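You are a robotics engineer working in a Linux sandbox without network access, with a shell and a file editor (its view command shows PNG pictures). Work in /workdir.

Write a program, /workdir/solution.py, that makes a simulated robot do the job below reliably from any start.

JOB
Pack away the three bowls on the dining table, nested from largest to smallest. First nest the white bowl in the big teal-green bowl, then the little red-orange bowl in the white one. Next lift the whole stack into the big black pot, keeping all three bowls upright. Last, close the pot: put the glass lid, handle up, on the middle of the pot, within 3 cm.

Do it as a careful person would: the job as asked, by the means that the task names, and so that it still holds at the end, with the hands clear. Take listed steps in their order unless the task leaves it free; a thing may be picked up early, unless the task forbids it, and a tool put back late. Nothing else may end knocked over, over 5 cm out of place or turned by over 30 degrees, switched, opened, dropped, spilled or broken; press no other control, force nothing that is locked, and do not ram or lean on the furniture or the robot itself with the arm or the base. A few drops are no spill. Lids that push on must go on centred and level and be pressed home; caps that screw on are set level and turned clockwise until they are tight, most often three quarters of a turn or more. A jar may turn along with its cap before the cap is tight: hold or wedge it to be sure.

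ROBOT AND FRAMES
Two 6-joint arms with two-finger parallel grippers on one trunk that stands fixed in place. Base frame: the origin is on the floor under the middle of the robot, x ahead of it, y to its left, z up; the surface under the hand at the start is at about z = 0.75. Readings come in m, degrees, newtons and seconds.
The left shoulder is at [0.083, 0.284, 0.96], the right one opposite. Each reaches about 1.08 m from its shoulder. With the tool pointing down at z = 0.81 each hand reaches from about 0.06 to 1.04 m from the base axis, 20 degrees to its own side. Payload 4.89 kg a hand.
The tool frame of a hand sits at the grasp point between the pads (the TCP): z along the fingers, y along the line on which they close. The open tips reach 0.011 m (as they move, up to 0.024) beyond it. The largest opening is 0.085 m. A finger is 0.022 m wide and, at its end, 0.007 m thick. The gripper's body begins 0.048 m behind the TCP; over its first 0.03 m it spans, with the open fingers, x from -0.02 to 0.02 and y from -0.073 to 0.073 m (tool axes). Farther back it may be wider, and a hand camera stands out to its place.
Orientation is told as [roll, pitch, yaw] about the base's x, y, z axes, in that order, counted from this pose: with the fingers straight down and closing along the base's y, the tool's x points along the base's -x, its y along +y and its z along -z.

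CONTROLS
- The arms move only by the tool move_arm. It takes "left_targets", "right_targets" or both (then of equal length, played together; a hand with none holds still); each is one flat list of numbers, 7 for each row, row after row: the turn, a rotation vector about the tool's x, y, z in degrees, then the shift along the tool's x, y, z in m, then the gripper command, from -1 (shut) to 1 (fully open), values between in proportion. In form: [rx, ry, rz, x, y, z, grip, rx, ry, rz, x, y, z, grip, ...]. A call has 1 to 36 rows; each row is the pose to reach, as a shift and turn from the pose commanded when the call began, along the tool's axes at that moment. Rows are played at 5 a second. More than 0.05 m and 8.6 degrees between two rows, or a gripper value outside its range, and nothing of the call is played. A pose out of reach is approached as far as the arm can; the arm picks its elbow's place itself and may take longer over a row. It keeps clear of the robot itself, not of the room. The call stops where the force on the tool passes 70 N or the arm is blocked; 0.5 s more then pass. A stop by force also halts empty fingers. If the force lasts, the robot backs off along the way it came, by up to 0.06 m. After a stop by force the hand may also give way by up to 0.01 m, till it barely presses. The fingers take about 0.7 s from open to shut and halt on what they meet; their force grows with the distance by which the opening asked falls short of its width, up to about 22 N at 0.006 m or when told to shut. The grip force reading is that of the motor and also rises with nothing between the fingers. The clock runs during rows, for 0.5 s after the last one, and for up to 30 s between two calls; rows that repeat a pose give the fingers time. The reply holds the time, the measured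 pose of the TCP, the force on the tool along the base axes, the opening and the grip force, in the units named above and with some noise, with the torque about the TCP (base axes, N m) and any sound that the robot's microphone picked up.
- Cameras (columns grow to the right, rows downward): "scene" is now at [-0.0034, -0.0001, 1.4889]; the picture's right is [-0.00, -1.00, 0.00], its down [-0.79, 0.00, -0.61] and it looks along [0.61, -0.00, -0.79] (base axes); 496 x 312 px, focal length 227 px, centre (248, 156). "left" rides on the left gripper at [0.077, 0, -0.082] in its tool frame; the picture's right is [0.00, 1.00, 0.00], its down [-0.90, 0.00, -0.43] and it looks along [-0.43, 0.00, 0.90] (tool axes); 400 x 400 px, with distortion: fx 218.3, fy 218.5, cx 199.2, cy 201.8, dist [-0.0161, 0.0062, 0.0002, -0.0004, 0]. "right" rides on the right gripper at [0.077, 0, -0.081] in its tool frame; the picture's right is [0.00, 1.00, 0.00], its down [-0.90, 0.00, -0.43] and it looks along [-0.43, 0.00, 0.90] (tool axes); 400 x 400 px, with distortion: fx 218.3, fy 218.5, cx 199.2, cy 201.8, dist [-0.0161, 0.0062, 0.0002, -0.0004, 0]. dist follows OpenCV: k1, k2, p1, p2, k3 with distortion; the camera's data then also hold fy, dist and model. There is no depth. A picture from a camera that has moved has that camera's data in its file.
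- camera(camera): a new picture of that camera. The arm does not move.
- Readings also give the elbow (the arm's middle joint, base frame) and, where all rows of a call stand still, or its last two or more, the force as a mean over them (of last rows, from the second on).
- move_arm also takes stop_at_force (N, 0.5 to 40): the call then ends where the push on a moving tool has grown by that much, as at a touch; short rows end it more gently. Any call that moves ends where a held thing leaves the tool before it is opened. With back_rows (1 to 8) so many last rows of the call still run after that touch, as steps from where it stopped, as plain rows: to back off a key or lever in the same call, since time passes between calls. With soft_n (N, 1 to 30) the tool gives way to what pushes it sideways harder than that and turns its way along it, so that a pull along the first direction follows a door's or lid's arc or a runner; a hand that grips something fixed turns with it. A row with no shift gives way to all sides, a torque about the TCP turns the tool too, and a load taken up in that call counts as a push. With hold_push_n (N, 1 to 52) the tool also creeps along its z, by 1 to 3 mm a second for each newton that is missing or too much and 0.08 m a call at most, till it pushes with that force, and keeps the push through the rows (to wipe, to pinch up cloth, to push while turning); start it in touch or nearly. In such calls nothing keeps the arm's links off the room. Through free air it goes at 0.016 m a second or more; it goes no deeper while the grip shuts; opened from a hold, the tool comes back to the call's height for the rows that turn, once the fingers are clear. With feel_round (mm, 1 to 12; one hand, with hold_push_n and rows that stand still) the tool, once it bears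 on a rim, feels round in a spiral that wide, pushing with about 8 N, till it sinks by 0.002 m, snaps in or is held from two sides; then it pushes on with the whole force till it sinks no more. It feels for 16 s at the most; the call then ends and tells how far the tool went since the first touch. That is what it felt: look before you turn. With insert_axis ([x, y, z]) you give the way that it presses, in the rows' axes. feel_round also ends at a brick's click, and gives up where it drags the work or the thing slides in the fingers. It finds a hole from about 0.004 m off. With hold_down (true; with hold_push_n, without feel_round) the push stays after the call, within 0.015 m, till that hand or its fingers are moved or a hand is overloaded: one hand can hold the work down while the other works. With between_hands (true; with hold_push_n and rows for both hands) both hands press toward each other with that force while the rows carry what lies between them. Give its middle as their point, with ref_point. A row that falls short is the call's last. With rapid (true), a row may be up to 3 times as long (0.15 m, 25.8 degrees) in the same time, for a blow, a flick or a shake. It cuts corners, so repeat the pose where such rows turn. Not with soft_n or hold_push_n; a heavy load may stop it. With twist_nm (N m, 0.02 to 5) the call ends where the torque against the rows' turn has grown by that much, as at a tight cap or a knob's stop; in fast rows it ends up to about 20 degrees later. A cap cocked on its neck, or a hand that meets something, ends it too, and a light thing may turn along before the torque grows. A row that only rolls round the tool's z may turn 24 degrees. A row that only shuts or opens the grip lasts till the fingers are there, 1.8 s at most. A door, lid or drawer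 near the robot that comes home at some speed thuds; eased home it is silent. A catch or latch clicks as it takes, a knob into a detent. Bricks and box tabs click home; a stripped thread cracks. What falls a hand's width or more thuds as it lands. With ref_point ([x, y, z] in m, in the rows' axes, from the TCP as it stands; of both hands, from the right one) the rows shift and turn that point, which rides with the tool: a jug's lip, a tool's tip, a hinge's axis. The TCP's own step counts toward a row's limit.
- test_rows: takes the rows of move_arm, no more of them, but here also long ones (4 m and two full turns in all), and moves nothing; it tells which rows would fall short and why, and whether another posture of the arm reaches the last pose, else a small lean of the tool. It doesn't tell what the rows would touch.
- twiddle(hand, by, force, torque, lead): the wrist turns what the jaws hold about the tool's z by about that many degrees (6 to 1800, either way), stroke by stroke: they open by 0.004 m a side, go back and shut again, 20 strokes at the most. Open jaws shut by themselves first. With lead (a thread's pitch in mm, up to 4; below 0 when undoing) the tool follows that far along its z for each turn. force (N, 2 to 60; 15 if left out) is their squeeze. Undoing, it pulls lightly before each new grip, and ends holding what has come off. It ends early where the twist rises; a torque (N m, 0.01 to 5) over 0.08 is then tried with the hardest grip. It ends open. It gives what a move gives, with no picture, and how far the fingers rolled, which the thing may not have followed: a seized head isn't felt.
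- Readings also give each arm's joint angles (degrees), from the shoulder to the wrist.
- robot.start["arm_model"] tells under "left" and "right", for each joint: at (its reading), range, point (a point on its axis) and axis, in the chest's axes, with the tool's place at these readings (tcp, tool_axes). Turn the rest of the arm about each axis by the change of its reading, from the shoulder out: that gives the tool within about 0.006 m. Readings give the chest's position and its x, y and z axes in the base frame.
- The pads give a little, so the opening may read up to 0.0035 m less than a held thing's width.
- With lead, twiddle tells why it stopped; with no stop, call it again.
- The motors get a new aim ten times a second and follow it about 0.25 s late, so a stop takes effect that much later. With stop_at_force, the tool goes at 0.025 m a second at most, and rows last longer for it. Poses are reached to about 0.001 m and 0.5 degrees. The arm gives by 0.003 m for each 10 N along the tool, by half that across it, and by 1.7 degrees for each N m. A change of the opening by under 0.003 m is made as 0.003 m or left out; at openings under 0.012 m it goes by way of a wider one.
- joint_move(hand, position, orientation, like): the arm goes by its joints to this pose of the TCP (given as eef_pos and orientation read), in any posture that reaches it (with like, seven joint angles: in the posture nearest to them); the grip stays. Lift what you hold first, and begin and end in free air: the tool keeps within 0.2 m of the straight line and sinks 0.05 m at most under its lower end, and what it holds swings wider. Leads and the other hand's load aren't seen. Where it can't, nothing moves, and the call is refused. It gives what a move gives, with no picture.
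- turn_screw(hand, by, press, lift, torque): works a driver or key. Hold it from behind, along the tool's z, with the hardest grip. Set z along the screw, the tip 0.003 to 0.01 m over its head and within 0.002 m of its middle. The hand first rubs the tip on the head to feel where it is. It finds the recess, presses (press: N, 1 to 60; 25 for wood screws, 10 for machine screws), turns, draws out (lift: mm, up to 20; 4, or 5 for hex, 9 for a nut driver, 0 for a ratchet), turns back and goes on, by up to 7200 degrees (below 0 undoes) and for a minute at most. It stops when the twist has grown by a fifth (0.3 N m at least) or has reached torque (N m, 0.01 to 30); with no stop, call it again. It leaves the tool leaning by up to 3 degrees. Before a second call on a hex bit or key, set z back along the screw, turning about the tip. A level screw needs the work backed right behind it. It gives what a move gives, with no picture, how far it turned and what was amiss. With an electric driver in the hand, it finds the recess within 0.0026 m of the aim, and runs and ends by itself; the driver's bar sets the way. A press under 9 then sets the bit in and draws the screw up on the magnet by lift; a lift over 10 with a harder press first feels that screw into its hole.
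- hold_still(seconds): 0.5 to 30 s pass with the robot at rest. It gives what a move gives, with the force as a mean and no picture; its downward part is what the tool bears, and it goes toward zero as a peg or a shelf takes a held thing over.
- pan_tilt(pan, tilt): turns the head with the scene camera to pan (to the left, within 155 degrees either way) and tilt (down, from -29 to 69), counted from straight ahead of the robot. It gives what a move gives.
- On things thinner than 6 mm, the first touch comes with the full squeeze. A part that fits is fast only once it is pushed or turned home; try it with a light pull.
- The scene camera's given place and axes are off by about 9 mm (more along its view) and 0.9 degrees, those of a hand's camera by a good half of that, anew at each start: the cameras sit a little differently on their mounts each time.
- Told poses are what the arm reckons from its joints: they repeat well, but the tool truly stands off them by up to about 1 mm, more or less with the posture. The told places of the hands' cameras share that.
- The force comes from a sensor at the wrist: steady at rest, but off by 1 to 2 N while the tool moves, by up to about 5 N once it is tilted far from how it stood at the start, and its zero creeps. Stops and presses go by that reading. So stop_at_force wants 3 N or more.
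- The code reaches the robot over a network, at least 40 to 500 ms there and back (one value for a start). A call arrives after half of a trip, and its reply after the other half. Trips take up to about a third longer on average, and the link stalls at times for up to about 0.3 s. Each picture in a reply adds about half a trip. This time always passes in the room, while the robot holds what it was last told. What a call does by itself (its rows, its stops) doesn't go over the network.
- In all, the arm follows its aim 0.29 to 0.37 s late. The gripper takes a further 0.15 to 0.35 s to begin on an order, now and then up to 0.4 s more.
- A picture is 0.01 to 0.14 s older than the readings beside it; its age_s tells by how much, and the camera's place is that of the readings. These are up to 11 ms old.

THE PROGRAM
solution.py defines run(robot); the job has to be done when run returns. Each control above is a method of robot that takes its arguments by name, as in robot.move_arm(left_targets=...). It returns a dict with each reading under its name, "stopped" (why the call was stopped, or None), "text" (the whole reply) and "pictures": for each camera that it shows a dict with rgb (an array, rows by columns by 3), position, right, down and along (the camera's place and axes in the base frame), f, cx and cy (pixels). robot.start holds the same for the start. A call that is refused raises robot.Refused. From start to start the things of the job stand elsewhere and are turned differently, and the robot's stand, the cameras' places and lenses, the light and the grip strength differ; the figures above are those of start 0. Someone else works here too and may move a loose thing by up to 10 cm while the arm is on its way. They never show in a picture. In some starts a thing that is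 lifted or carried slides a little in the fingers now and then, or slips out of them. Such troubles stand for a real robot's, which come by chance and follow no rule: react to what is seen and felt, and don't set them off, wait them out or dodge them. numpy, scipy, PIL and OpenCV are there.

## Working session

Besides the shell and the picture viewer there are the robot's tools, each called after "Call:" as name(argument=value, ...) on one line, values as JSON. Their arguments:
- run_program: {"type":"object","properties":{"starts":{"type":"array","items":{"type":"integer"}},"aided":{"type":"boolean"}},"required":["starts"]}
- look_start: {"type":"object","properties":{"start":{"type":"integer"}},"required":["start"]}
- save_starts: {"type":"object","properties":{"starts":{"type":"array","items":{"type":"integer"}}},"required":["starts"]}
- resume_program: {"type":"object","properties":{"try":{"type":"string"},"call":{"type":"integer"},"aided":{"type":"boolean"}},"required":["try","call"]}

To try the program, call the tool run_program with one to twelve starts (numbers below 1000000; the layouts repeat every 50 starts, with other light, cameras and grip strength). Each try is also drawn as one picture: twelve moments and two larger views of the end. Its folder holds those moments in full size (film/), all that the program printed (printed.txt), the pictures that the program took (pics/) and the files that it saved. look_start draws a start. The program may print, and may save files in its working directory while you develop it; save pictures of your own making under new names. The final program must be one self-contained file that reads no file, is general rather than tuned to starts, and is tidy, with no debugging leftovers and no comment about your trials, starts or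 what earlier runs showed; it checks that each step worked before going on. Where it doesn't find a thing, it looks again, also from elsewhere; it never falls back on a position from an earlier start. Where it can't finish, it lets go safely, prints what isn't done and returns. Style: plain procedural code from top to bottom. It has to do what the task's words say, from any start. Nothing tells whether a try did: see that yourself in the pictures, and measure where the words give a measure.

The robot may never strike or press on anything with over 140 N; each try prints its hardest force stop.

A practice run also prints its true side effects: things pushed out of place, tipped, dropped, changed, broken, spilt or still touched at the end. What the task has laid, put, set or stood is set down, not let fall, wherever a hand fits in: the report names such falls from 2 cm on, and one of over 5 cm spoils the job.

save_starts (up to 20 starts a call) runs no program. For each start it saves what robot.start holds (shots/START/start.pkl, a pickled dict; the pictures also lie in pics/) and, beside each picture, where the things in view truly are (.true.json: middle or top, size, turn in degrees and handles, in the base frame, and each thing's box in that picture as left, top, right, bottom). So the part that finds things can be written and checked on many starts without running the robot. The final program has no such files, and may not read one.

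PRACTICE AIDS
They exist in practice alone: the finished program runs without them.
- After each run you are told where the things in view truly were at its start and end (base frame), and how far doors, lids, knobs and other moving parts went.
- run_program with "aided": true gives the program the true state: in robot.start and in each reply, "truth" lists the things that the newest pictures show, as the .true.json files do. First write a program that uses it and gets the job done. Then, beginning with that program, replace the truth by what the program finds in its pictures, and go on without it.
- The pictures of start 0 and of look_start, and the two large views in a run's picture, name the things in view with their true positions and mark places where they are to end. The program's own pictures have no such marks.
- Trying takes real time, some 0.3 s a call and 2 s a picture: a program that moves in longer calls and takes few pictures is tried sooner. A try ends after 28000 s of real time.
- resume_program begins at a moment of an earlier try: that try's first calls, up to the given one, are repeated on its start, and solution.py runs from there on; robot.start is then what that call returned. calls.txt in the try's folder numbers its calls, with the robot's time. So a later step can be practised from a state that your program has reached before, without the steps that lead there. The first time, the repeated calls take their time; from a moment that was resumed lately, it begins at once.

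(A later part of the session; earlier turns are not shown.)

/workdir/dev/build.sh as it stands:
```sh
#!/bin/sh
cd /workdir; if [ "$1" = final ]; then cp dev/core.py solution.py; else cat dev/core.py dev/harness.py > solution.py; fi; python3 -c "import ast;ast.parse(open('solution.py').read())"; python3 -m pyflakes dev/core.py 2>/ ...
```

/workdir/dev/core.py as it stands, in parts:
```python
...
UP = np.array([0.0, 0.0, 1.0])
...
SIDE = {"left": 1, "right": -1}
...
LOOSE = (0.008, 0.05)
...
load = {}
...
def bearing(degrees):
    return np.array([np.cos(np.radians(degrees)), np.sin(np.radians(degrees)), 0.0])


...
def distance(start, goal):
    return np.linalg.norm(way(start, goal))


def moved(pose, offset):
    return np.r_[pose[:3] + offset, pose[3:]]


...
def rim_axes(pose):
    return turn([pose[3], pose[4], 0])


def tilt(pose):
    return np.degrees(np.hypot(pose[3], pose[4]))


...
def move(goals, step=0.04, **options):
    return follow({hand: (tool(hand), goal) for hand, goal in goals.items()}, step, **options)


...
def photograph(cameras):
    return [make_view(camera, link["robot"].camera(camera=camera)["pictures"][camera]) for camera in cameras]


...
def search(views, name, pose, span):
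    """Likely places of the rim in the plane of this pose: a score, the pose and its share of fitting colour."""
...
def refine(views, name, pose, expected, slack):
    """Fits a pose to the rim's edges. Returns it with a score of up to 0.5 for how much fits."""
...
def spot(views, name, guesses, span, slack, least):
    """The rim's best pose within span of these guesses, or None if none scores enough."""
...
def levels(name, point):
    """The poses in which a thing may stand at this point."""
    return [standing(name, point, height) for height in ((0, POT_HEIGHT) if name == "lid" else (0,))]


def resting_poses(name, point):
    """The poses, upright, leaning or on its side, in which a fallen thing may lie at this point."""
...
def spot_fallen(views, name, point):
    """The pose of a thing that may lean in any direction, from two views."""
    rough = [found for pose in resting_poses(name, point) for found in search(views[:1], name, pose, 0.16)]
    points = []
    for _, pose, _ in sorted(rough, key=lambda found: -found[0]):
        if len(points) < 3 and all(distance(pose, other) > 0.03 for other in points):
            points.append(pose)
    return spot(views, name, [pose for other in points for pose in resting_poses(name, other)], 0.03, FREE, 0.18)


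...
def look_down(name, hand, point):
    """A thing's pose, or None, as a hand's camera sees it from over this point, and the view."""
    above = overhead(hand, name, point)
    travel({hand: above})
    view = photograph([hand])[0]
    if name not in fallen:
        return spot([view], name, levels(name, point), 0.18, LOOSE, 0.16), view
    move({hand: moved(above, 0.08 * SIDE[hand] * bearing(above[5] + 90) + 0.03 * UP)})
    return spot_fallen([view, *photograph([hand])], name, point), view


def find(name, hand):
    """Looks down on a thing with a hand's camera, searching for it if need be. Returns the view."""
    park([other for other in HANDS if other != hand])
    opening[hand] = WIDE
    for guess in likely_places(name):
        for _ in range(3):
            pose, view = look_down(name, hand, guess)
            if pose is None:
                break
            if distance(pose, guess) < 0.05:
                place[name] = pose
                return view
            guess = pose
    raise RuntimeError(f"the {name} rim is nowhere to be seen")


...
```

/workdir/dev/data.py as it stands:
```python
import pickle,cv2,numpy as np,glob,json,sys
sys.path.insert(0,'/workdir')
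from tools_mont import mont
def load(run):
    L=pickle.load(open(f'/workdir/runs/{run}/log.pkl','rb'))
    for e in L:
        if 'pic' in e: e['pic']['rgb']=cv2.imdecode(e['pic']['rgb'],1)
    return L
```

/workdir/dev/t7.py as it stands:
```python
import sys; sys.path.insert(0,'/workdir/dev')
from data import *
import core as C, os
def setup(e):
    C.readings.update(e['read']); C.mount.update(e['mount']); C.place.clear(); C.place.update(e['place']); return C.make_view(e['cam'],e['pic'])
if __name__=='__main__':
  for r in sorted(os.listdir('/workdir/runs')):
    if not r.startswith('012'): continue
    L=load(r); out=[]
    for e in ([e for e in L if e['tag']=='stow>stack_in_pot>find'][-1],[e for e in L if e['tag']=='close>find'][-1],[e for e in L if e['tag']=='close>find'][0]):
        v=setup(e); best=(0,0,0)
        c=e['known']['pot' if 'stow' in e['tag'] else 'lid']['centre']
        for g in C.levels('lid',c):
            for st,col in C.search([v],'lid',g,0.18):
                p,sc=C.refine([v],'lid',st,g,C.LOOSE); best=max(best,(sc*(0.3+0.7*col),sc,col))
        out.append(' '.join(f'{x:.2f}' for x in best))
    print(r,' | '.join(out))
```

View /workdir/v/a.png

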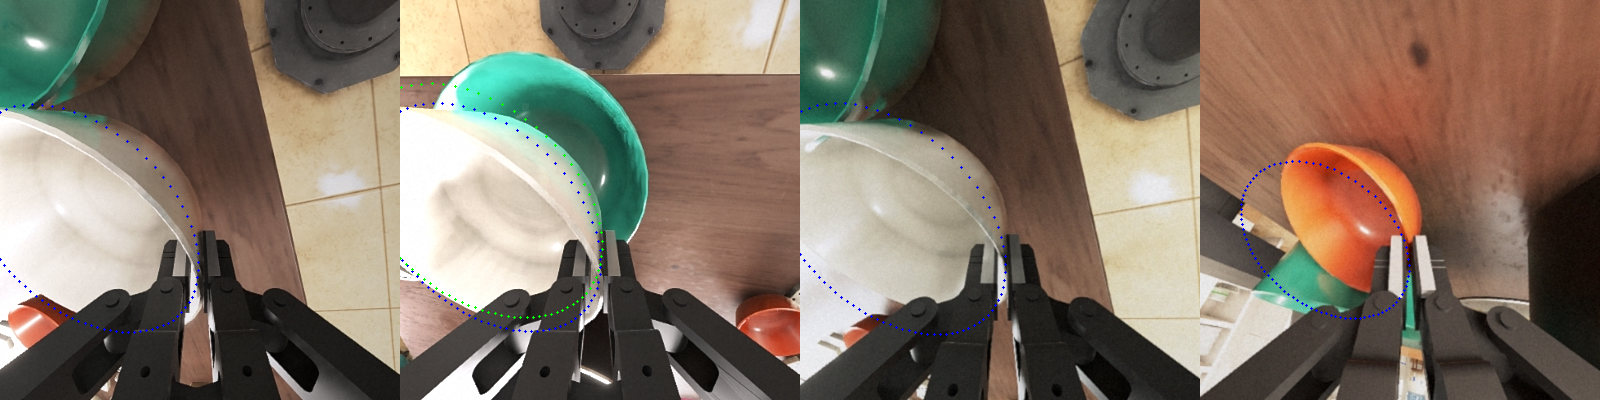

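```bash
cd /workdir; awk '/TRUE red/{f=1} f' runs/015_start59/log.txt | cut -c1-230 | sed 's/ T=\[[^]]*\]//' | sed -n 6,50p
```

```text
#143 t=208.4 nest>set_in_bowl>line_up>carry>carry left p=[0.4886, 0.1376, 0.922] o=[-10.2, 0.1, 0.2] F=[0.1, 0.0, -1.7] w=0.0063 
#144 t=209.9 nest>set_in_bowl>line_up>carry>grip left p=[0.4887, 0.1378, 0.9221] o=[-10.2, 0.1, 0.2] F=[0.2, 0.2, -0.8] w=0.0141 
#146 t=213.6 nest>set_in_bowl>line_up>carry>grip left p=[0.4887, 0.1378, 0.9221] o=[-10.2, 0.1, 0.2] F=[0.0, -0.2, -0.4] w=0.0 
      TRUE red [0.494, 0.106, 0.789] yaw 106.0 tilt 64 [0.725, 0.854]
#147 pic33 scene nest>set_in_bowl>line_up>carry
#148 t=215.2 nest>put_back>let_go>grip left p=[0.4887, 0.1378, 0.9221] o=[-10.2, 0.1, 0.2] F=[0.2, -0.1, -0.6] w=0.0201 
#149 t=217.0 nest>put_back>let_go left p=[0.4892, 0.1488, 0.9814] o=[-10.2, 0.1, 0.2] F=[0.4, -0.3, -0.8] w=0.0201 
#150 t=219.5 nest>nested>find>look_down>travel left p=[0.4417, -0.0067, 0.9996] o=[0.0, 0.1, -48.1] F=[-0.6, 0.1, -0.2] w=0.0852 
#151 pic34 left nest>nested>find>look_down
      spot teal left span 0.18 geo 0.39 cpu 0.3 [0.4425 -0.0062 0.8407] tilt 1.4 ERR [0.5 -0.2] dz 1.3 truetilt 0
      spot white left span 0.04 geo 0.47 cpu 0.2 [0.4386 -0.0037 0.8207] tilt 0.8 ERR [0.6 -0.7] dz 0.4 truetilt 0
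      spot red left span 0.04 geo 0.02 cpu 0.6 NONE
#152 t=222.5 nest>find>look_down>travel left p=[0.4904, 0.089, 0.9296] o=[-0.1, -0.1, -37.6] F=[-0.4, -0.8, 0.4] w=0.0852 
#153 pic35 left nest>find>look_down
#154 t=224.3 nest>find>look_down left p=[0.5386, 0.1511, 0.9609] o=[0.2, 0.0, -37.6] F=[-0.2, -0.1, -0.5] w=0.0852 
#155 pic36 left nest>find>look_down
      spot red left+left span 0.03 geo 0.31 cpu 16.0 [0.4983 0.1227 0.7978] tilt 64.0 ERR [4.3 16.7] dz 31.3 truetilt 64
#168 t=247.7 nest>take>travel left p=[0.5049, 0.2128, 0.9294] o=[-77.4, 12.0, -7.5] F=[4.0, -1.5, -1.5] w=0.0279 
#169 t=254.5 nest>take>travel left p=[0.5041, 0.2117, 0.8004] o=[-77.1, 12.5, -7.6] F=[4.2, -1.7, -1.6] w=0.0279 STOP stopped in row 31 (left hand): the force on the tool changed by as much as was asked; the
#170 pic37 left nest>take
      spot red left span 0.12 geo 0.32 cpu 0.1 [0.4990 0.1231 0.7980] tilt 63.9 ERR [5.0 17.1] dz 31.5 truetilt 64
#171 t=256.0 nest>take left p=[0.5043, 0.2115, 0.7998] o=[-76.9, 12.5, -7.4] F=[4.3, -2.3, -1.8] w=0.0279 STOP stopped in row 2 (left hand): the force on the tool changed by as much as was asked; the c
#172 t=257.7 nest>put_back>let_go left p=[0.5146, 0.2691, 0.8128] o=[-77.0, 12.5, -7.5] F=[3.9, -1.5, -1.8] w=0.0279 
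#173 t=259.7 nest>nested>find>look_down>travel left p=[0.5145, 0.2697, 1.0003] o=[-77.3, 12.4, -7.6] F=[4.6, -1.2, -1.6] w=0.0852 
#174 t=264.0 nest>nested>find>look_down>travel left p=[0.4419, -0.0059, 1.0003] o=[-0.1, 0.0, -48.3] F=[0.0, -0.1, 0.4] w=0.0852 
#175 pic38 left nest>nested>find>look_down
      spot teal left span 0.18 geo 0.41 cpu 0.2 [0.4424 -0.0062 0.8407] tilt 1.5 ERR [0.4 -0.2] dz 1.3 truetilt 0
      spot white left span 0.04 geo 0.49 cpu 0.2 [0.4384 -0.0038 0.8204] tilt 0.5 ERR [0.4 -0.8] dz 0.1 truetilt 0
      spot red left span 0.04 geo 0.03 cpu 0.5 NONE
#176 t=266.9 nest>find>look_down>travel left p=[0.499, 0.1236, 0.9297] o=[-0.1, -0.1, -34.0] F=[-0.3, -0.1, -0.1] w=0.0852 
#177 pic39 left nest>find>look_down
#178 t=268.7 nest>find>look_down left p=[0.5435, 0.1889, 0.9603] o=[0.2, 0.0, -34.1] F=[-0.3, -0.1, 0.2] w=0.0852 
#179 pic40 left nest>find>look_down
      spot red left+left span 0.03 geo 0.12 cpu 13.8 NONE
#180 t=285.5 nest>find>likely_places>park>travel left p=[0.5436, 0.189, 1.0997] o=[0.2, 0.0, -34.0] F=[-0.6, 0.5, -0.3] w=0.0852 
#181 t=288.2 nest>find>likely_places>park>travel left p=[0.4505, 0.5201, 1.1006] o=[0.1, -0.2, -0.2] F=[0.5, 0.6, 0.0] w=0.0852 
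#183 pic41 scene nest>find>likely_places
      spot red scene span 0.6 geo 0.03 cpu 0.5 NONE
#185 pic42 scene nest>find>likely_places
      spot red scene span 0.6 geo 0.05 cpu 0.5 NONE
#187 pic43 scene nest>find>likely_places
      spot red scene span 0.6 geo 0.02 cpu 0.5 NONE
#188 t=297.6 nest>find>look_down>travel left p=[0.4197, 0.2999, 0.9303] o=[-0.2, 0.1, -18.2] F=[0.1, 0.0, 0.0] w=0.0852 
#189 pic44 left nest>find>look_down
#190 t=299.4 nest>find>look_down left p=[0.4454, 0.3755, 0.9608] o=[-0.2, 0.1, -18.2] F=[0.2, -0.2, -0.7] w=0.0852 
```

```bash
cd /workdir; python3 - <<'E'
s=open('dev/core.py').read()
old=s[s.index("    if name not in fallen:\n        return spot([view]"):s.index("def find(name, hand)")]
new='''    pose = None if name in fallen else spot([view], name, levels(name, point), 0.18, LOOSE, 0.16)
    if pose is None:
        move({hand: moved(above, 0.08 * SIDE[hand] * bearing(above[5] + 90) + 0.03 * UP)})
        pose = spot_fallen([view, *photograph([hand])], name, point)
    return pose, view


'''
s=s.replace(old,new)
open('dev/core.py','w').write(s)
E
cat > /tmp/t.py <<'E'
import sys,time; sys.path.insert(0,'/workdir/dev')
from t7 import *
from multiprocessing import Pool
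def job(a):
    r,i,k=a; L=load(r); e,f=L[i],L[i+1]; t=e['known'][k]; V=[setup(e),setup(f)]; g=np.array(t['centre'][:2])+0.02
    out=f"{r} {i} {k} true {t['tilt']} off {np.linalg.norm(np.array(e['pic']['position'][:2])-t['centre'][:2]):.2f}"
    for vs in (V[:1],V[1:]):
        rough=[fd for pose in C.resting_poses(k,g) for fd in C.search(vs,k,pose,0.16)]; points=[]
        for _,pose,_ in sorted(rough,key=lambda f:-f[0]):
            if len(points)<3 and all(C.distance(pose,o)>0.03 for o in points): points.append(pose)
        out+=' | '+' '.join(f"{C.distance(p,np.array(t['centre'])):.3f}" for p in points)
    G=[p for o in points for p in C.resting_poses(k,o)]
    P=sorted([(*fd,gs) for gs in G for rise in (-.012,0,.012) for fd in C.search(V,k,C.moved(gs,rise*C.UP),0.03)],key=lambda f:-f[0])
    res=[]; t0=time.process_time()
    for j,(sc,st,col,gs) in enumerate(P[:60]):
        p,s=C.refine(V,k,st,gs,C.FREE); res.append((round(s*(.3+.7*col),2),j,round(C.tilt(p))))
    out+=f' cpu{time.process_time()-t0:.0f} best {sorted(res,reverse=True)[:3]} top16 {max(res[:16]+[(0,)])}'
    return out
if __name__=='__main__':
    J=[('014_start57',57,'white')]
    for r in ('015_start59','015_start56','015_start57'):
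        L=pickle.load(open(f'/workdir/runs/{r}/log.pkl','rb')); i=0
        while i<len(L)-1:
            e,f=L[i],L[i+1]
            if e['tag']==f['tag']=='nest>find>look_down' and f['n']==e['n']+2 and e['known']['red']['tilt']>10 and np.linalg.norm(np.array(e['pic']['position'][:2])-e['known']['red']['centre'][:2])<0.25:
                J.append((r,i,'red')); i+=1
            i+=1
    with Pool(2) as P: print('\n'.join(P.map(job,J)))
E
time python3 /tmp/t.py
```

```text
014_start57 57 white true 67 off 0.04 | 0.030 0.057 0.105 | 0.055 0.032 0.034 cpu5 best [(np.float64(0.48), 0, 66), (np.float64(0.46), 1, 66), (np.float64(0.17), 27, 13)] top16 (np.float64(0.48), 0, 66)
015_start59 35 red true 64 off 0.07 | 0.059 0.114 0.018 | 0.096 0.007 0.057 cpu5 best [(np.float64(0.23), 1, 64), (np.float64(0.23), 0, 64), (np.float64(0.22), 8, 64)] top16 (np.float64(0.23), 1, 64)
015_start59 39 red true 64 off 0.08 | 0.051 0.104 0.085 | 0.037 0.004 0.083 cpu5 best [(np.float64(0.25), 3, 64), (np.float64(0.23), 2, 64), (np.float64(0.23), 1, 65)] top16 (np.float64(0.25), 3, 64)
015_start59 46 red true 64 off 0.09 | 0.055 0.097 0.086 | 0.005 0.038 0.134 cpu4 best [(np.float64(0.27), 7, 65), (np.float64(0.27), 4, 65), (np.float64(0.27), 1, 65)] top16 (np.float64(0.27), 7, 65)
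015_start59 48 red true 64 off 0.13 | 0.117 0.120 0.056 | 0.017 0.095 0.057 cpu4 best [(np.float64(0.16), 21, 65), (np.float64(0.16), 9, 62), (np.float64(0.15), 4, 60)] top16 (np.float64(0.16), 9, 62)
015_start59 52 red true 64 off 0.21 | 0.108 0.121 0.145 | 0.135 0.091 0.102 cpu4 best [(np.float64(0.03), 42, 70), (np.float64(0.03), 34, 70), (np.float64(0.03), 7, 67)] top16 (np.float64(0.03), 7, 67)
015_start59 54 red true 64 off 0.16 | 0.118 | 0.145 cpu0 best [(np.float64(0.0), 0, 62)] top16 (np.float64(0.0), 0, 62)
015_start59 56 red true 64 off 0.24 |  |  cpu0 best [] top16 (0,)
015_start56 42 red true 65 off 0.08 | 0.012 0.102 0.033 | 0.044 0.006 0.081 cpu5 best [(np.float64(0.22), 2, 65), (np.float64(0.22), 1, 65), (np.float64(0.2), 5, 65)] top16 (np.float64(0.22), 2, 65)
015_start56 54 red true 28 off 0.20 | 0.036 0.120 0.072 | 0.020 0.037 0.042 cpu5 best [(np.float64(0.37), 15, 27), (np.float64(0.33), 39, 28), (np.float64(0.32), 57, 27)] top16 (np.float64(0.37), 15, 27)
015_start56 56 red true 28 off 0.07 | 0.005 0.040 0.042 |  cpu0 best [] top16 (0,)
015_start57 34 red true 29 off 0.06 | 0.017 0.079 0.084 | 0.060 0.008 0.035 cpu5 best [(np.float64(0.35), 0, 30), (np.float64(0.34), 9, 30), (np.float64(0.34), 5, 30)] top16 (np.float64(0.35), 0, 30)
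015_start57 41 red true 29 off 0.06 | 0.012 0.033 0.062 | 0.012 0.055 0.105 cpu4 best [(np.float64(0.38), 33, 30), (np.float64(0.33), 15, 30), (np.float64(0.33), 9, 29)] top16 (np.float64(0.33), 15, 30)
real	1m59.468s
user	3m45.041s
sys	0m2.159s
```

```bash
cd /workdir; sed -i 's/for found in search(views\[:1\], name, pose, 0.16)\]/for found in search(views, name, pose, 0.16)]/' dev/core.py; cat > /tmp/t.py <<'E'
import sys,time; sys.path.insert(0,'/workdir/dev')
from t7 import *
from multiprocessing import Pool
def job(a):
    r,i,k=a; L=load(r); e,f=L[i],L[i+1]; t=e['known'][k]; V=[setup(e),setup(f)]; g=np.array(t['centre'][:2])+np.random.default_rng(i).uniform(-.04,.04,2)
    t0=time.process_time(); p=C.spot_fallen(V,k,g)
    s=f"{r} {i} {k} true {t['tilt']} off {np.linalg.norm(np.array(e['pic']['position'][:2])-t['centre'][:2]):.2f} cpu {time.process_time()-t0:.0f} "
    if p is None: return s+'NONE'
    n=C.rim_axes(p)[:,2]; c=p[:3]+n*{'white':-.0307,'red':-.0198,'lid':.029}[k]
    return s+f"tilt {C.tilt(p):.1f} err {np.round((c-t['centre'])*1000)}"
if __name__=='__main__':
    J=[('014_start57',57,'white'),('014_start57',18,'white'),('014_start59',18,'white'),('014_start60',18,'white'),('014_start58',18,'white'),('015_start59',35,'red'),('015_start59',39,'red'),('015_start59',46,'red'),('015_start56',42,'red'),('015_start57',34,'red'),('015_start57',41,'red')]
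    for r in ('014_start58','014_start59','014_start60','014_start62'):
        L=pickle.load(open(f'/workdir/runs/{r}/log.pkl','rb'))
        for i,(e,f) in enumerate(zip(L,L[1:])):
            if e['tag']==f['tag']=='close>find>look_down' and f['n']==e['n']+2 and L[i-1]['n']!=e['n']-2: J.append((r,i,'lid'))
    with Pool(2) as P: print('\n'.join(P.map(job,J)))
E
time python3 /tmp/t.py
```

```text
014_start57 57 white true 67 off 0.04 cpu 18 NONE
014_start57 18 white true 67 off 0.05 cpu 18 tilt 66.2 err [ 1.  0. -0.]
014_start59 18 white true 58 off 0.05 cpu 18 tilt 58.1 err [-0.  0. -0.]
014_start60 18 white true 20 off 0.06 cpu 17 tilt 19.7 err [-0.  2.  1.]
014_start58 18 white true 0 off 0.05 cpu 18 tilt 0.5 err [ 2.  0. -0.]
015_start59 35 red true 64 off 0.07 cpu 17 tilt 64.0 err [ 0. -0.  0.]
015_start59 39 red true 64 off 0.08 cpu 16 tilt 64.3 err [-0.  0.  2.]
015_start59 46 red true 64 off 0.09 cpu 16 tilt 65.2 err [-0.  0.  2.]
015_start56 42 red true 65 off 0.08 cpu 17 tilt 65.0 err [-0. -2. -3.]
015_start57 34 red true 29 off 0.06 cpu 16 tilt 30.2 err [0. 1. 2.]
015_start57 41 red true 29 off 0.06 cpu 16 tilt 29.7 err [-0. -0.  2.]
014_start58 67 lid true 37 off 0.06 cpu 13 tilt 37.3 err [-0. -0.  0.]
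014_start58 71 lid true 0 off 0.08 cpu 14 tilt 1.0 err [1. 1. 1.]
014_start59 70 lid true 0 off 0.02 cpu 13 tilt 0.3 err [-0.  0. -1.]
014_start59 76 lid true 35 off 0.03 cpu 13 tilt 35.2 err [-1.  1. -1.]
014_start60 75 lid true 30 off 0.06 cpu 14 tilt 30.1 err [ 1. -1. -0.]
014_start60 80 lid true 0 off 0.08 cpu 13 tilt 1.0 err [ 2. -1.  1.]
014_start60 84 lid true 0 off 0.07 cpu 14 tilt 0.5 err [ 1. -1.  0.]
014_start60 89 lid true 0 off 0.08 cpu 14 tilt 0.6 err [ 1. -0.  1.]
014_start60 92 lid true 0 off 0.08 cpu 14 tilt 0.5 err [ 2. -1.  0.]
014_start60 95 lid true 0 off 0.07 cpu 14 tilt 0.6 err [ 1. -0.  1.]
014_start62 76 lid true 0 off 0.08 cpu 13 tilt 0.2 err [ 0. -1. -1.]
014_start62 80 lid true 0 off 0.08 cpu 13 tilt 0.2 err [-1. -0. -1.]
real	3m3.259s
user	5m45.811s
sys	0m8.079s
```

```bash
cd /workdir; dev/build.sh
```

```text
1009 solution.py
```

Call:
run_program(starts=[63,64,65,66,67,68,69,100], aided=true)

```text
start 63: the program ran to its end; ended at 269 s after 169 calls; force stops 0; side effects: none; picture: runs/016_start63/film.png
truly, at the start (base frame, m): soup bowl middle [0.422, 0.248, 0.783], turned -95.0 degrees; snack bowl middle [0.467, -0.028, 0.796], turned 0.0 degrees; salsa bowl middle [0.61, 0.32, 0.772], turned 90.0 degrees; stock pot top [0.72, 0.03, 0.755], turned 90.0 degrees; pot lid middle [0.542, -0.327, 0.783], turned -179.0 degrees; stock pot middle [0.72, 0.03, 0.816], turned 90.0 degrees; domino middle [0.564, 0.359, 0.754], turned 160.0 degrees; domino middle [0.644, 0.41, 0.754], turned 152.0 degrees; domino middle [0.582, 0.411, 0.754], turned 137.0 degrees; domino middle [0.759, 0.354, 0.754], turned 158.0 degrees; domino middle [0.734, 0.412, 0.754], turned -129.0 degrees; domino middle [0.627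, 0.46, 0.754], turned -118.0 degrees; domino middle [0.692, 0.443, 0.754], turned 164.0 degrees; domino middle [0.57, 0.461, 0.754], turned -176.0 degrees; domino middle [0.818, 0.377, 0.754], turned -20.0 degrees; domino middle [0.621, 0.531, 0.754], turned 157.0 degrees
truly, at the end (base frame, m): soup bowl middle [0.722, 0.03, 0.794], turned -98.0 degrees; snack bowl middle [0.72, 0.036, 0.8], turned 1.0 degrees; salsa bowl middle [0.722, 0.028, 0.79], turned 88.0 degrees; pot lid middle [0.718, 0.029, 0.916], turned -146.0 degrees; stock pot middle [0.72, 0.03, 0.816], turned 90.0 degrees; domino box middle [0.43, 0.55, 0.775], turned 94.0 degrees; domino middle [0.535, 0.547, 0.754], turned -26.0 degrees; domino middle [0.553, 0.591, 0.754], turned -84.0 degrees; domino middle [0.57, 0.461, 0.754], turned -176.0 degrees; domino middle [0.6, 0.594, 0.754], turned 123.0 degrees; domino middle [0.582, 0.411, 0.754], turned 137.0 degrees; domino middle [0.621, 0.531, 0.754], turned 157.0 degrees; domino middle [0.627, 0.46, 0.754], turned -118.0 degrees; domino middle [0.56, 0.364, 0.754], turned 161.0 degrees; domino middle [0.644, 0.41, 0.754], turned 152.0 degrees; domino middle [0.533, 0.733, 0.754], turned -53.0 degrees
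truly, parts that move: remote cooler key slides from 0 (shut) to 2 (open) mm: -0 at the start, -0 to -0 on the way, -0 at the end; remote warmer key slides from 0 (shut) to 2 (open) mm: -0 at the start, -0 to -0 on the way, -0 at the end; remote power key slides from 0 (shut) to 2 (open) mm: -0 at the start, -0 to -0 on the way, -0 at the end
Done: the bowls are nested in the closed pot.
clock 268.6 |

start 64: the program ran to its end; ended at 341 s after 198 calls; force stops 0; side effects: none; picture: runs/016_start64/film.png
truly, at the start (base frame, m): soup bowl middle [0.534, 0.139, 0.783], turned 81.0 degrees; snack bowl middle [0.463, -0.126, 0.796], turned 176.0 degrees; salsa bowl middle [0.66, 0.32, 0.772], turned 90.0 degrees; stock pot top [0.77, 0.03, 0.755], turned 90.0 degrees; pot lid middle [0.736, -0.303, 0.783], turned -82.0 degrees; stock pot middle [0.77, 0.03, 0.816], turned 90.0 degrees; domino middle [0.614, 0.359, 0.754], turned 160.0 degrees; domino middle [0.632, 0.411, 0.754], turned 137.0 degrees; domino middle [0.694, 0.41, 0.754], turned 152.0 degrees; domino middle [0.677, 0.46, 0.754], turned -118.0 degrees; domino middle [0.62, 0.461, 0.754], turned -176.0 degrees; domino middle [0.742, 0.443, 0.754], turned 164.0 degrees; domino middle [0.809, 0.354, 0.754], turned 158.0 degrees; domino middle [0.784, 0.412, 0.754], turned -129.0 degrees; domino middle [0.671, 0.531, 0.754], turned 157.0 degrees; domino middle [0.868, 0.377, 0.754], turned -20.0 degrees
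truly, at the end (base frame, m): soup bowl middle [0.769, 0.029, 0.794], turned 72.0 degrees; snack bowl middle [0.769, 0.028, 0.8], turned 173.0 degrees; salsa bowl middle [0.77, 0.028, 0.79], turned 94.0 degrees; pot lid middle [0.768, 0.029, 0.916], turned -148.0 degrees; stock pot middle [0.77, 0.031, 0.816], turned 90.0 degrees; domino box middle [0.48, 0.55, 0.775], turned 94.0 degrees; domino middle [0.585, 0.547, 0.754], turned -26.0 degrees; domino middle [0.603, 0.591, 0.754], turned -84.0 degrees; domino middle [0.62, 0.461, 0.754], turned -176.0 degrees; domino middle [0.632, 0.411, 0.754], turned 137.0 degrees; domino middle [0.65, 0.594, 0.754], turned 123.0 degrees; domino middle [0.671, 0.531, 0.754], turned 157.0 degrees; domino middle [0.613, 0.359, 0.754], turned 160.0 degrees; domino middle [0.677, 0.46, 0.754], turned -118.0 degrees; domino middle [0.583, 0.733, 0.754], turned -53.0 degrees; domino middle [0.694, 0.41, 0.754], turned 152.0 degrees
truly, parts that move: remote cooler key slides from 0 (shut) to 2 (open) mm: -0 at the start, -0 to -0 on the way, -0 at the end; remote warmer key slides from 0 (shut) to 2 (open) mm: -0 at the start, -0 to -0 on the way, -0 at the end; remote power key slides from 0 (shut) to 2 (open) mm: -0 at the start, -0 to -0 on the way, -0 at the end
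Done: the bowls are nested in the closed pot.
clock 340.4 | t137 MOVED red 0.057 | t137 none:red@take

start 65: the program ran to its end; ended at 281 s after 201 calls; force stops 0; side effects: none; picture: runs/016_start65/film.png
truly, at the start (base frame, m): soup bowl middle [0.479, 0.251, 0.783], turned -172.0 degrees; snack bowl middle [0.448, -0.101, 0.796], turned 13.0 degrees; salsa bowl middle [0.66, 0.27, 0.772], turned 90.0 degrees; stock pot top [0.756, -0.067, 0.755], turned 83.0 degrees; pot lid middle [0.616, -0.409, 0.783], turned -90.0 degrees; stock pot middle [0.756, -0.067, 0.816], turned 83.0 degrees; domino middle [0.614, 0.309, 0.754], turned 160.0 degrees; domino middle [0.632, 0.361, 0.754], turned 137.0 degrees; domino middle [0.694, 0.36, 0.754], turned 152.0 degrees; domino middle [0.62, 0.411, 0.754], turned -176.0 degrees; domino middle [0.677, 0.41, 0.754], turned -118.0 degrees; domino box middle [0.48, 0.5, 0.775], turned 94.0 degrees; domino middle [0.742, 0.393, 0.754], turned 164.0 degrees; domino middle [0.809, 0.304, 0.754], turned 158.0 degrees; domino middle [0.585, 0.497, 0.754], turned -26.0 degrees; domino middle [0.784, 0.362, 0.754], turned -129.0 degrees
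truly, at the end (base frame, m): soup bowl middle [0.756, -0.063, 0.794], turned -164.0 degrees; snack bowl middle [0.757, -0.06, 0.8], turned 14.0 degrees; salsa bowl middle [0.756, -0.064, 0.79], turned 89.0 degrees; pot lid middle [0.756, -0.068, 0.916], turned -153.0 degrees; stock pot middle [0.756, -0.067, 0.816], turned 83.0 degrees; domino box middle [0.48, 0.5, 0.775], turned 94.0 degrees; domino middle [0.585, 0.497, 0.754], turned -26.0 degrees; domino middle [0.603, 0.541, 0.754], turned -84.0 degrees; domino middle [0.65, 0.544, 0.754], turned 123.0 degrees; domino middle [0.62, 0.411, 0.754], turned -176.0 degrees; domino middle [0.583, 0.683, 0.754], turned -53.0 degrees; domino middle [0.671, 0.481, 0.754], turned 157.0 degrees; domino middle [0.634, 0.672, 0.754], turned -86.0 degrees; domino middle [0.632, 0.361, 0.754], turned 137.0 degrees; domino middle [0.677, 0.41, 0.754], turned -118.0 degrees; domino middle [0.614, 0.309, 0.754], turned 160.0 degrees
truly, parts that move: remote warmer key slides from 0 (shut) to 2 (open) mm: -0 at the start, -0 to -0 on the way, -0 at the end; remote cooler key slides from 0 (shut) to 2 (open) mm: -0 at the start, -0 to -0 on the way, -0 at the end; remote power key slides from 0 (shut) to 2 (open) mm: -0 at the start, -0 to -0 on the way, -0 at the end
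Done: the bowls are nested in the closed pot.
clock 280.7 | t113 MOVED red 0.068 | t113 none:red@take

start 66: the program ran to its end; ended at 367 s after 208 calls; force stops 0; side effects: none; picture: runs/016_start66/film.png
truly, at the start (base frame, m): soup bowl middle [0.409, 0.263, 0.783], turned 15.0 degrees; snack bowl middle [0.426, -0.013, 0.796], turned -179.0 degrees; salsa bowl middle [0.61, 0.32, 0.772], turned 90.0 degrees; stock pot top [0.72, 0.03, 0.755], turned 90.0 degrees; pot lid middle [0.52, -0.28, 0.783], turned 90.0 degrees; stock pot middle [0.72, 0.03, 0.816], turned 90.0 degrees; domino middle [0.564, 0.359, 0.754], turned 160.0 degrees; domino middle [0.582, 0.411, 0.754], turned 137.0 degrees; domino middle [0.57, 0.461, 0.754], turned -176.0 degrees; domino box middle [0.43, 0.55, 0.775], turned 94.0 degrees; domino middle [0.644, 0.41, 0.754], turned 152.0 degrees; domino middle [0.627, 0.46, 0.754], turned -118.0 degrees; domino middle [0.535, 0.547, 0.754], turned -26.0 degrees
truly, at the end (base frame, m): soup bowl middle [0.731, 0.052, 0.794], turned 25.0 degrees; snack bowl middle [0.735, 0.04, 0.8], turned -168.0 degrees; salsa bowl middle [0.731, 0.066, 0.79], turned 87.0 degrees; stock pot top [0.732, 0.038, 0.755], turned 89.0 degrees; pot lid middle [0.731, 0.037, 0.916], turned 34.0 degrees; stock pot middle [0.732, 0.038, 0.816], turned 89.0 degrees; domino box middle [0.43, 0.55, 0.775], turned 94.0 degrees; domino middle [0.535, 0.547, 0.754], turned -26.0 degrees; domino middle [0.553, 0.591, 0.754], turned -84.0 degrees; domino middle [0.57, 0.461, 0.754], turned -176.0 degrees; domino middle [0.6, 0.594, 0.754], turned 123.0 degrees; domino middle [0.582, 0.411, 0.754], turned 137.0 degrees; domino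 middle [0.621, 0.531, 0.754], turned 157.0 degrees; domino middle [0.627, 0.46, 0.754], turned -118.0 degrees; domino middle [0.562, 0.362, 0.754], turned 161.0 degrees; domino middle [0.644, 0.41, 0.754], turned 152.0 degrees
truly, parts that move: remote cooler key slides from 0 (shut) to 2 (open) mm: -0 at the start, -0 to -0 on the way, -0 at the end; remote warmer key slides from 0 (shut) to 2 (open) mm: -0 at the start, -0 to -0 on the way, -0 at the end; remote power key slides from 0 (shut) to 2 (open) mm: -0 at the start, -0 to -0 on the way, -0 at the end
Done: the bowls are nested in the closed pot.
clock 366.5 | t174 stow>set_in_pot>line_up>carry: row 5 (left hand): the held thing left  z1.01/1.00 | t217 MOVED pot 0.014

start 67: the program ran to its end; ended at 305 s after 175 calls; force stops 0; side effects: none; picture: runs/016_start67/film.png
truly, at the start (base frame, m): soup bowl middle [0.352, 0.354, 0.783], turned -171.0 degrees; snack bowl middle [0.367, -0.024, 0.796], turned 179.0 degrees; salsa bowl middle [0.56, 0.32, 0.772], turned 90.0 degrees; stock pot top [0.664, 0.066, 0.755], turned 97.0 degrees; pot lid middle [0.389, -0.308, 0.783], turned -2.0 degrees; stock pot middle [0.664, 0.066, 0.816], turned 97.0 degrees; domino middle [0.577, 0.46, 0.754], turned -118.0 degrees; domino middle [0.571, 0.531, 0.754], turned 157.0 degrees; domino middle [0.52, 0.461, 0.754], turned -176.0 degrees; domino middle [0.634, 0.528, 0.754], turned 126.0 degrees; domino middle [0.594, 0.41, 0.754], turned 152.0 degrees; domino middle [0.642, 0.443, 0.754], turned 164.0 degrees; domino middle [0.532, 0.411, 0.754], turned 137.0 degrees; domino middle [0.485, 0.547, 0.754], turned -26.0 degrees; domino middle [0.55, 0.594, 0.754], turned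 123.0 degrees; domino middle [0.688, 0.537, 0.754], turned -83.0 degrees
truly, at the end (base frame, m): soup bowl middle [0.665, 0.073, 0.794], turned -166.0 degrees; snack bowl middle [0.666, 0.067, 0.8], turned 176.0 degrees; salsa bowl middle [0.665, 0.073, 0.79], turned 87.0 degrees; stock pot top [0.664, 0.068, 0.755], turned 97.0 degrees; pot lid middle [0.665, 0.067, 0.916], turned 39.0 degrees; stock pot middle [0.664, 0.068, 0.816], turned 97.0 degrees; domino box middle [0.38, 0.55, 0.775], turned 94.0 degrees; domino middle [0.485, 0.547, 0.754], turned -26.0 degrees; domino middle [0.503, 0.591, 0.754], turned -84.0 degrees; domino middle [0.52, 0.461, 0.754], turned -176.0 degrees; domino middle [0.571, 0.531, 0.754], turned 157.0 degrees; domino middle [0.55, 0.594, 0.754], turned 123.0 degrees; domino middle [0.532, 0.411, 0.754], turned 137.0 degrees; domino middle [0.577, 0.46, 0.754], turned -118.0 degrees; domino middle [0.513, 0.362, 0.754], turned 161.0 degrees; domino middle [0.594, 0.41, 0.754], turned 152.0 degrees
truly, parts that move: remote cooler key slides from 0 (shut) to 2 (open) mm: -0 at the start, -0 to -0 on the way, -0 at the end; remote warmer key slides from 0 (shut) to 2 (open) mm: -0 at the start, -0 to -0 on the way, -0 at the end
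Done: the bowls are nested in the closed pot.
clock 304.4 |

start 68: the program ran to its end; ended at 240 s after 172 calls; force stops 0; side effects: none; picture: runs/016_start68/film.png
truly, at the start (base frame, m): soup bowl middle [0.407, 0.329, 0.783], turned -121.0 degrees; snack bowl middle [0.465, 0.04, 0.796], turned 84.0 degrees; salsa bowl middle [0.61, 0.32, 0.772], turned 90.0 degrees; stock pot top [0.72, 0.03, 0.755], turned 90.0 degrees; pot lid middle [0.529, -0.327, 0.783], turned 75.0 degrees; stock pot middle [0.72, 0.03, 0.816], turned 90.0 degrees; domino middle [0.644, 0.41, 0.754], turned 152.0 degrees; domino middle [0.582, 0.411, 0.754], turned 137.0 degrees; domino middle [0.564, 0.359, 0.754], turned 160.0 degrees; domino middle [0.627, 0.46, 0.754], turned -118.0 degrees; domino middle [0.692, 0.443, 0.754], turned 164.0 degrees; domino middle [0.57, 0.461, 0.754], turned -176.0 degrees; domino middle [0.734, 0.412, 0.754], turned -129.0 degrees; domino middle [0.759, 0.354, 0.754], turned 158.0 degrees; domino middle [0.621, 0.531, 0.754], turned 157.0 degrees; domino middle [0.684, 0.528, 0.754], turned 126.0 degrees
truly, at the end (base frame, m): soup bowl middle [0.717, 0.031, 0.794], turned -124.0 degrees; snack bowl middle [0.711, 0.033, 0.8], turned 76.0 degrees; salsa bowl middle [0.717, 0.03, 0.79], turned 85.0 degrees; pot lid middle [0.721, 0.031, 0.916], turned 34.0 degrees; stock pot middle [0.72, 0.03, 0.816], turned 90.0 degrees; domino box middle [0.43, 0.55, 0.775], turned 94.0 degrees; domino middle [0.535, 0.547, 0.754], turned -26.0 degrees; domino middle [0.553, 0.591, 0.754], turned -84.0 degrees; domino middle [0.57, 0.461, 0.754], turned -176.0 degrees; domino middle [0.6, 0.594, 0.754], turned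 123.0 degrees; domino middle [0.582, 0.411, 0.754], turned 137.0 degrees; domino middle [0.621, 0.531, 0.754], turned 157.0 degrees; domino middle [0.627, 0.46, 0.754], turned -118.0 degrees; domino middle [0.563, 0.361, 0.754], turned 161.0 degrees; domino middle [0.644, 0.41, 0.754], turned 152.0 degrees; domino middle [0.533, 0.733, 0.754], turned -53.0 degrees
truly, parts that move: remote cooler key slides from 0 (shut) to 2 (open) mm: -0 at the start, -0 to -0 on the way, -0 at the end; remote warmer key slides from 0 (shut) to 2 (open) mm: -0 at the start, -0 to -0 on the way, -0 at the end; remote power key slides from 0 (shut) to 2 (open) mm: -0 at the start, -0 to -0 on the way, -0 at the end
Done: the bowls are nested in the closed pot.
clock 239.9 |

start 69: the program ran to its end; ended at 335 s after 236 calls; force stops 0; side effects: none; picture: runs/016_start69/film.png
truly, at the start (base frame, m): soup bowl middle [0.436, 0.34, 0.783], turned 126.0 degrees; snack bowl middle [0.485, 0.034, 0.796], turned -105.0 degrees; salsa bowl middle [0.66, 0.37, 0.772], turned 90.0 degrees; stock pot top [0.77, 0.08, 0.755], turned 90.0 degrees; pot lid middle [0.562, -0.265, 0.783], turned -96.0 degrees; stock pot middle [0.77, 0.08, 0.816], turned 90.0 degrees; domino middle [0.614, 0.409, 0.754], turned 160.0 degrees; domino middle [0.632, 0.461, 0.754], turned 137.0 degrees; domino middle [0.62, 0.511, 0.754], turned -176.0 degrees; domino box middle [0.48, 0.6, 0.775], turned 94.0 degrees; domino middle [0.694, 0.46, 0.754], turned 152.0 degrees; domino middle [0.677, 0.51, 0.754], turned -118.0 degrees; domino middle [0.585, 0.597, 0.754], turned -26.0 degrees; domino middle [0.671, 0.581, 0.754], turned 157.0 degrees; domino middle [0.742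, 0.493, 0.754], turned 164.0 degrees; domino middle [0.603, 0.641, 0.754], turned -84.0 degrees
truly, at the end (base frame, m): soup bowl middle [0.77, 0.077, 0.794], turned 134.0 degrees; snack bowl middle [0.77, 0.077, 0.8], turned -105.0 degrees; salsa bowl middle [0.771, 0.075, 0.79], turned 88.0 degrees; pot lid middle [0.77, 0.08, 0.916], turned -145.0 degrees; stock pot middle [0.77, 0.081, 0.816], turned 90.0 degrees; domino box middle [0.48, 0.6, 0.775], turned 94.0 degrees; domino middle [0.585, 0.597, 0.754], turned -26.0 degrees; domino middle [0.62, 0.511, 0.754], turned -176.0 degrees; domino middle [0.632, 0.461, 0.754], turned 137.0 degrees; domino middle [0.612, 0.413, 0.754], turned 161.0 degrees; domino middle [0.603, 0.641, 0.754], turned -84.0 degrees; domino middle [0.677, 0.51, 0.754], turned -118.0 degrees; domino middle [0.671, 0.581, 0.754], turned 157.0 degrees; domino middle [0.65, 0.644, 0.754], turned 123.0 degrees; domino middle [0.694, 0.46, 0.754], turned 152.0 degrees
truly, parts that move: remote cooler key slides from 0 (shut) to 2 (open) mm: -0 at the start, -0 to -0 on the way, -0 at the end; remote warmer key slides from 0 (shut) to 2 (open) mm: -0 at the start, -0 to -0 on the way, -0 at the end; remote power key slides from 0 (shut) to 2 (open) mm: -0 at the start, -0 to -0 on the way, -0 at the end
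Done: the bowls are nested in the closed pot.
clock 334.9 | t63 nest>take: row 11 (left hand): the force on the to z0.84/1.10 | t69 MOVED white 0.079 | t92 nest>set_in_bowl>lift>carry: row 7 (left hand): the held thing left  z0.93/1.10

start 100: the program ran to its end; ended at 288 s after 170 calls; force stops 0; side effects: none; picture: runs/016_start100/film.png
truly, at the start (base frame, m): soup bowl middle [0.38, 0.333, 0.783], turned -136.0 degrees; snack bowl middle [0.414, 0.056, 0.796], turned 8.0 degrees; salsa bowl middle [0.61, 0.37, 0.772], turned 90.0 degrees; stock pot top [0.72, 0.08, 0.755], turned 90.0 degrees; pot lid middle [0.564, -0.264, 0.783], turned 11.0 degrees; stock pot middle [0.72, 0.08, 0.816], turned 90.0 degrees; domino middle [0.564, 0.409, 0.754], turned 160.0 degrees; domino middle [0.582, 0.461, 0.754], turned 137.0 degrees; domino middle [0.644, 0.46, 0.754], turned 152.0 degrees; domino middle [0.57, 0.511, 0.754], turned -176.0 degrees; domino middle [0.627, 0.51, 0.754], turned -118.0 degrees; domino middle [0.692, 0.493, 0.754], turned 164.0 degrees; domino box middle [0.43, 0.6, 0.775], turned 94.0 degrees; domino middle [0.535, 0.597, 0.754], turned -26.0 degrees; domino middle [0.734, 0.462, 0.754], turned -129.0 degrees; domino middle [0.759, 0.404, 0.754], turned 158.0 degrees
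truly, at the end (base frame, m): soup bowl middle [0.718, 0.083, 0.794], turned -132.0 degrees; snack bowl middle [0.719, 0.079, 0.8], turned 12.0 degrees; salsa bowl middle [0.72, 0.082, 0.79], turned 88.0 degrees; pot lid middle [0.72, 0.08, 0.916], turned 37.0 degrees; stock pot middle [0.72, 0.08, 0.816], turned 90.0 degrees; domino box middle [0.43, 0.6, 0.775], turned 94.0 degrees; domino middle [0.535, 0.597, 0.754], turned -26.0 degrees; domino middle [0.57, 0.511, 0.754], turned -176.0 degrees; domino middle [0.582, 0.461, 0.754], turned 137.0 degrees; domino middle [0.559, 0.416, 0.754], turned 161.0 degrees; domino middle [0.553, 0.641, 0.754], turned -84.0 degrees; domino middle [0.627, 0.51, 0.754], turned -118.0 degrees; domino middle [0.621, 0.581, 0.754], turned 157.0 degrees; domino middle [0.6, 0.644, 0.754], turned 123.0 degrees; domino middle [0.644, 0.46, 0.754], turned 152.0 degrees; domino middle [0.684, 0.578, 0.754], turned 126.0 degrees
truly, parts that move: remote cooler key slides from 0 (shut) to 2 (open) mm: -0 at the start, -0 to -0 on the way, -0 at the end; remote warmer key slides from 0 (shut) to 2 (open) mm: -0 at the start, -0 to -0 on the way, -0 at the end; remote power key slides from 0 (shut) to 2 (open) mm: -0 at the start, -0 to -0 on the way, -0 at the end
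Done: the bowls are nested in the closed pot.
clock 288.0 |
```

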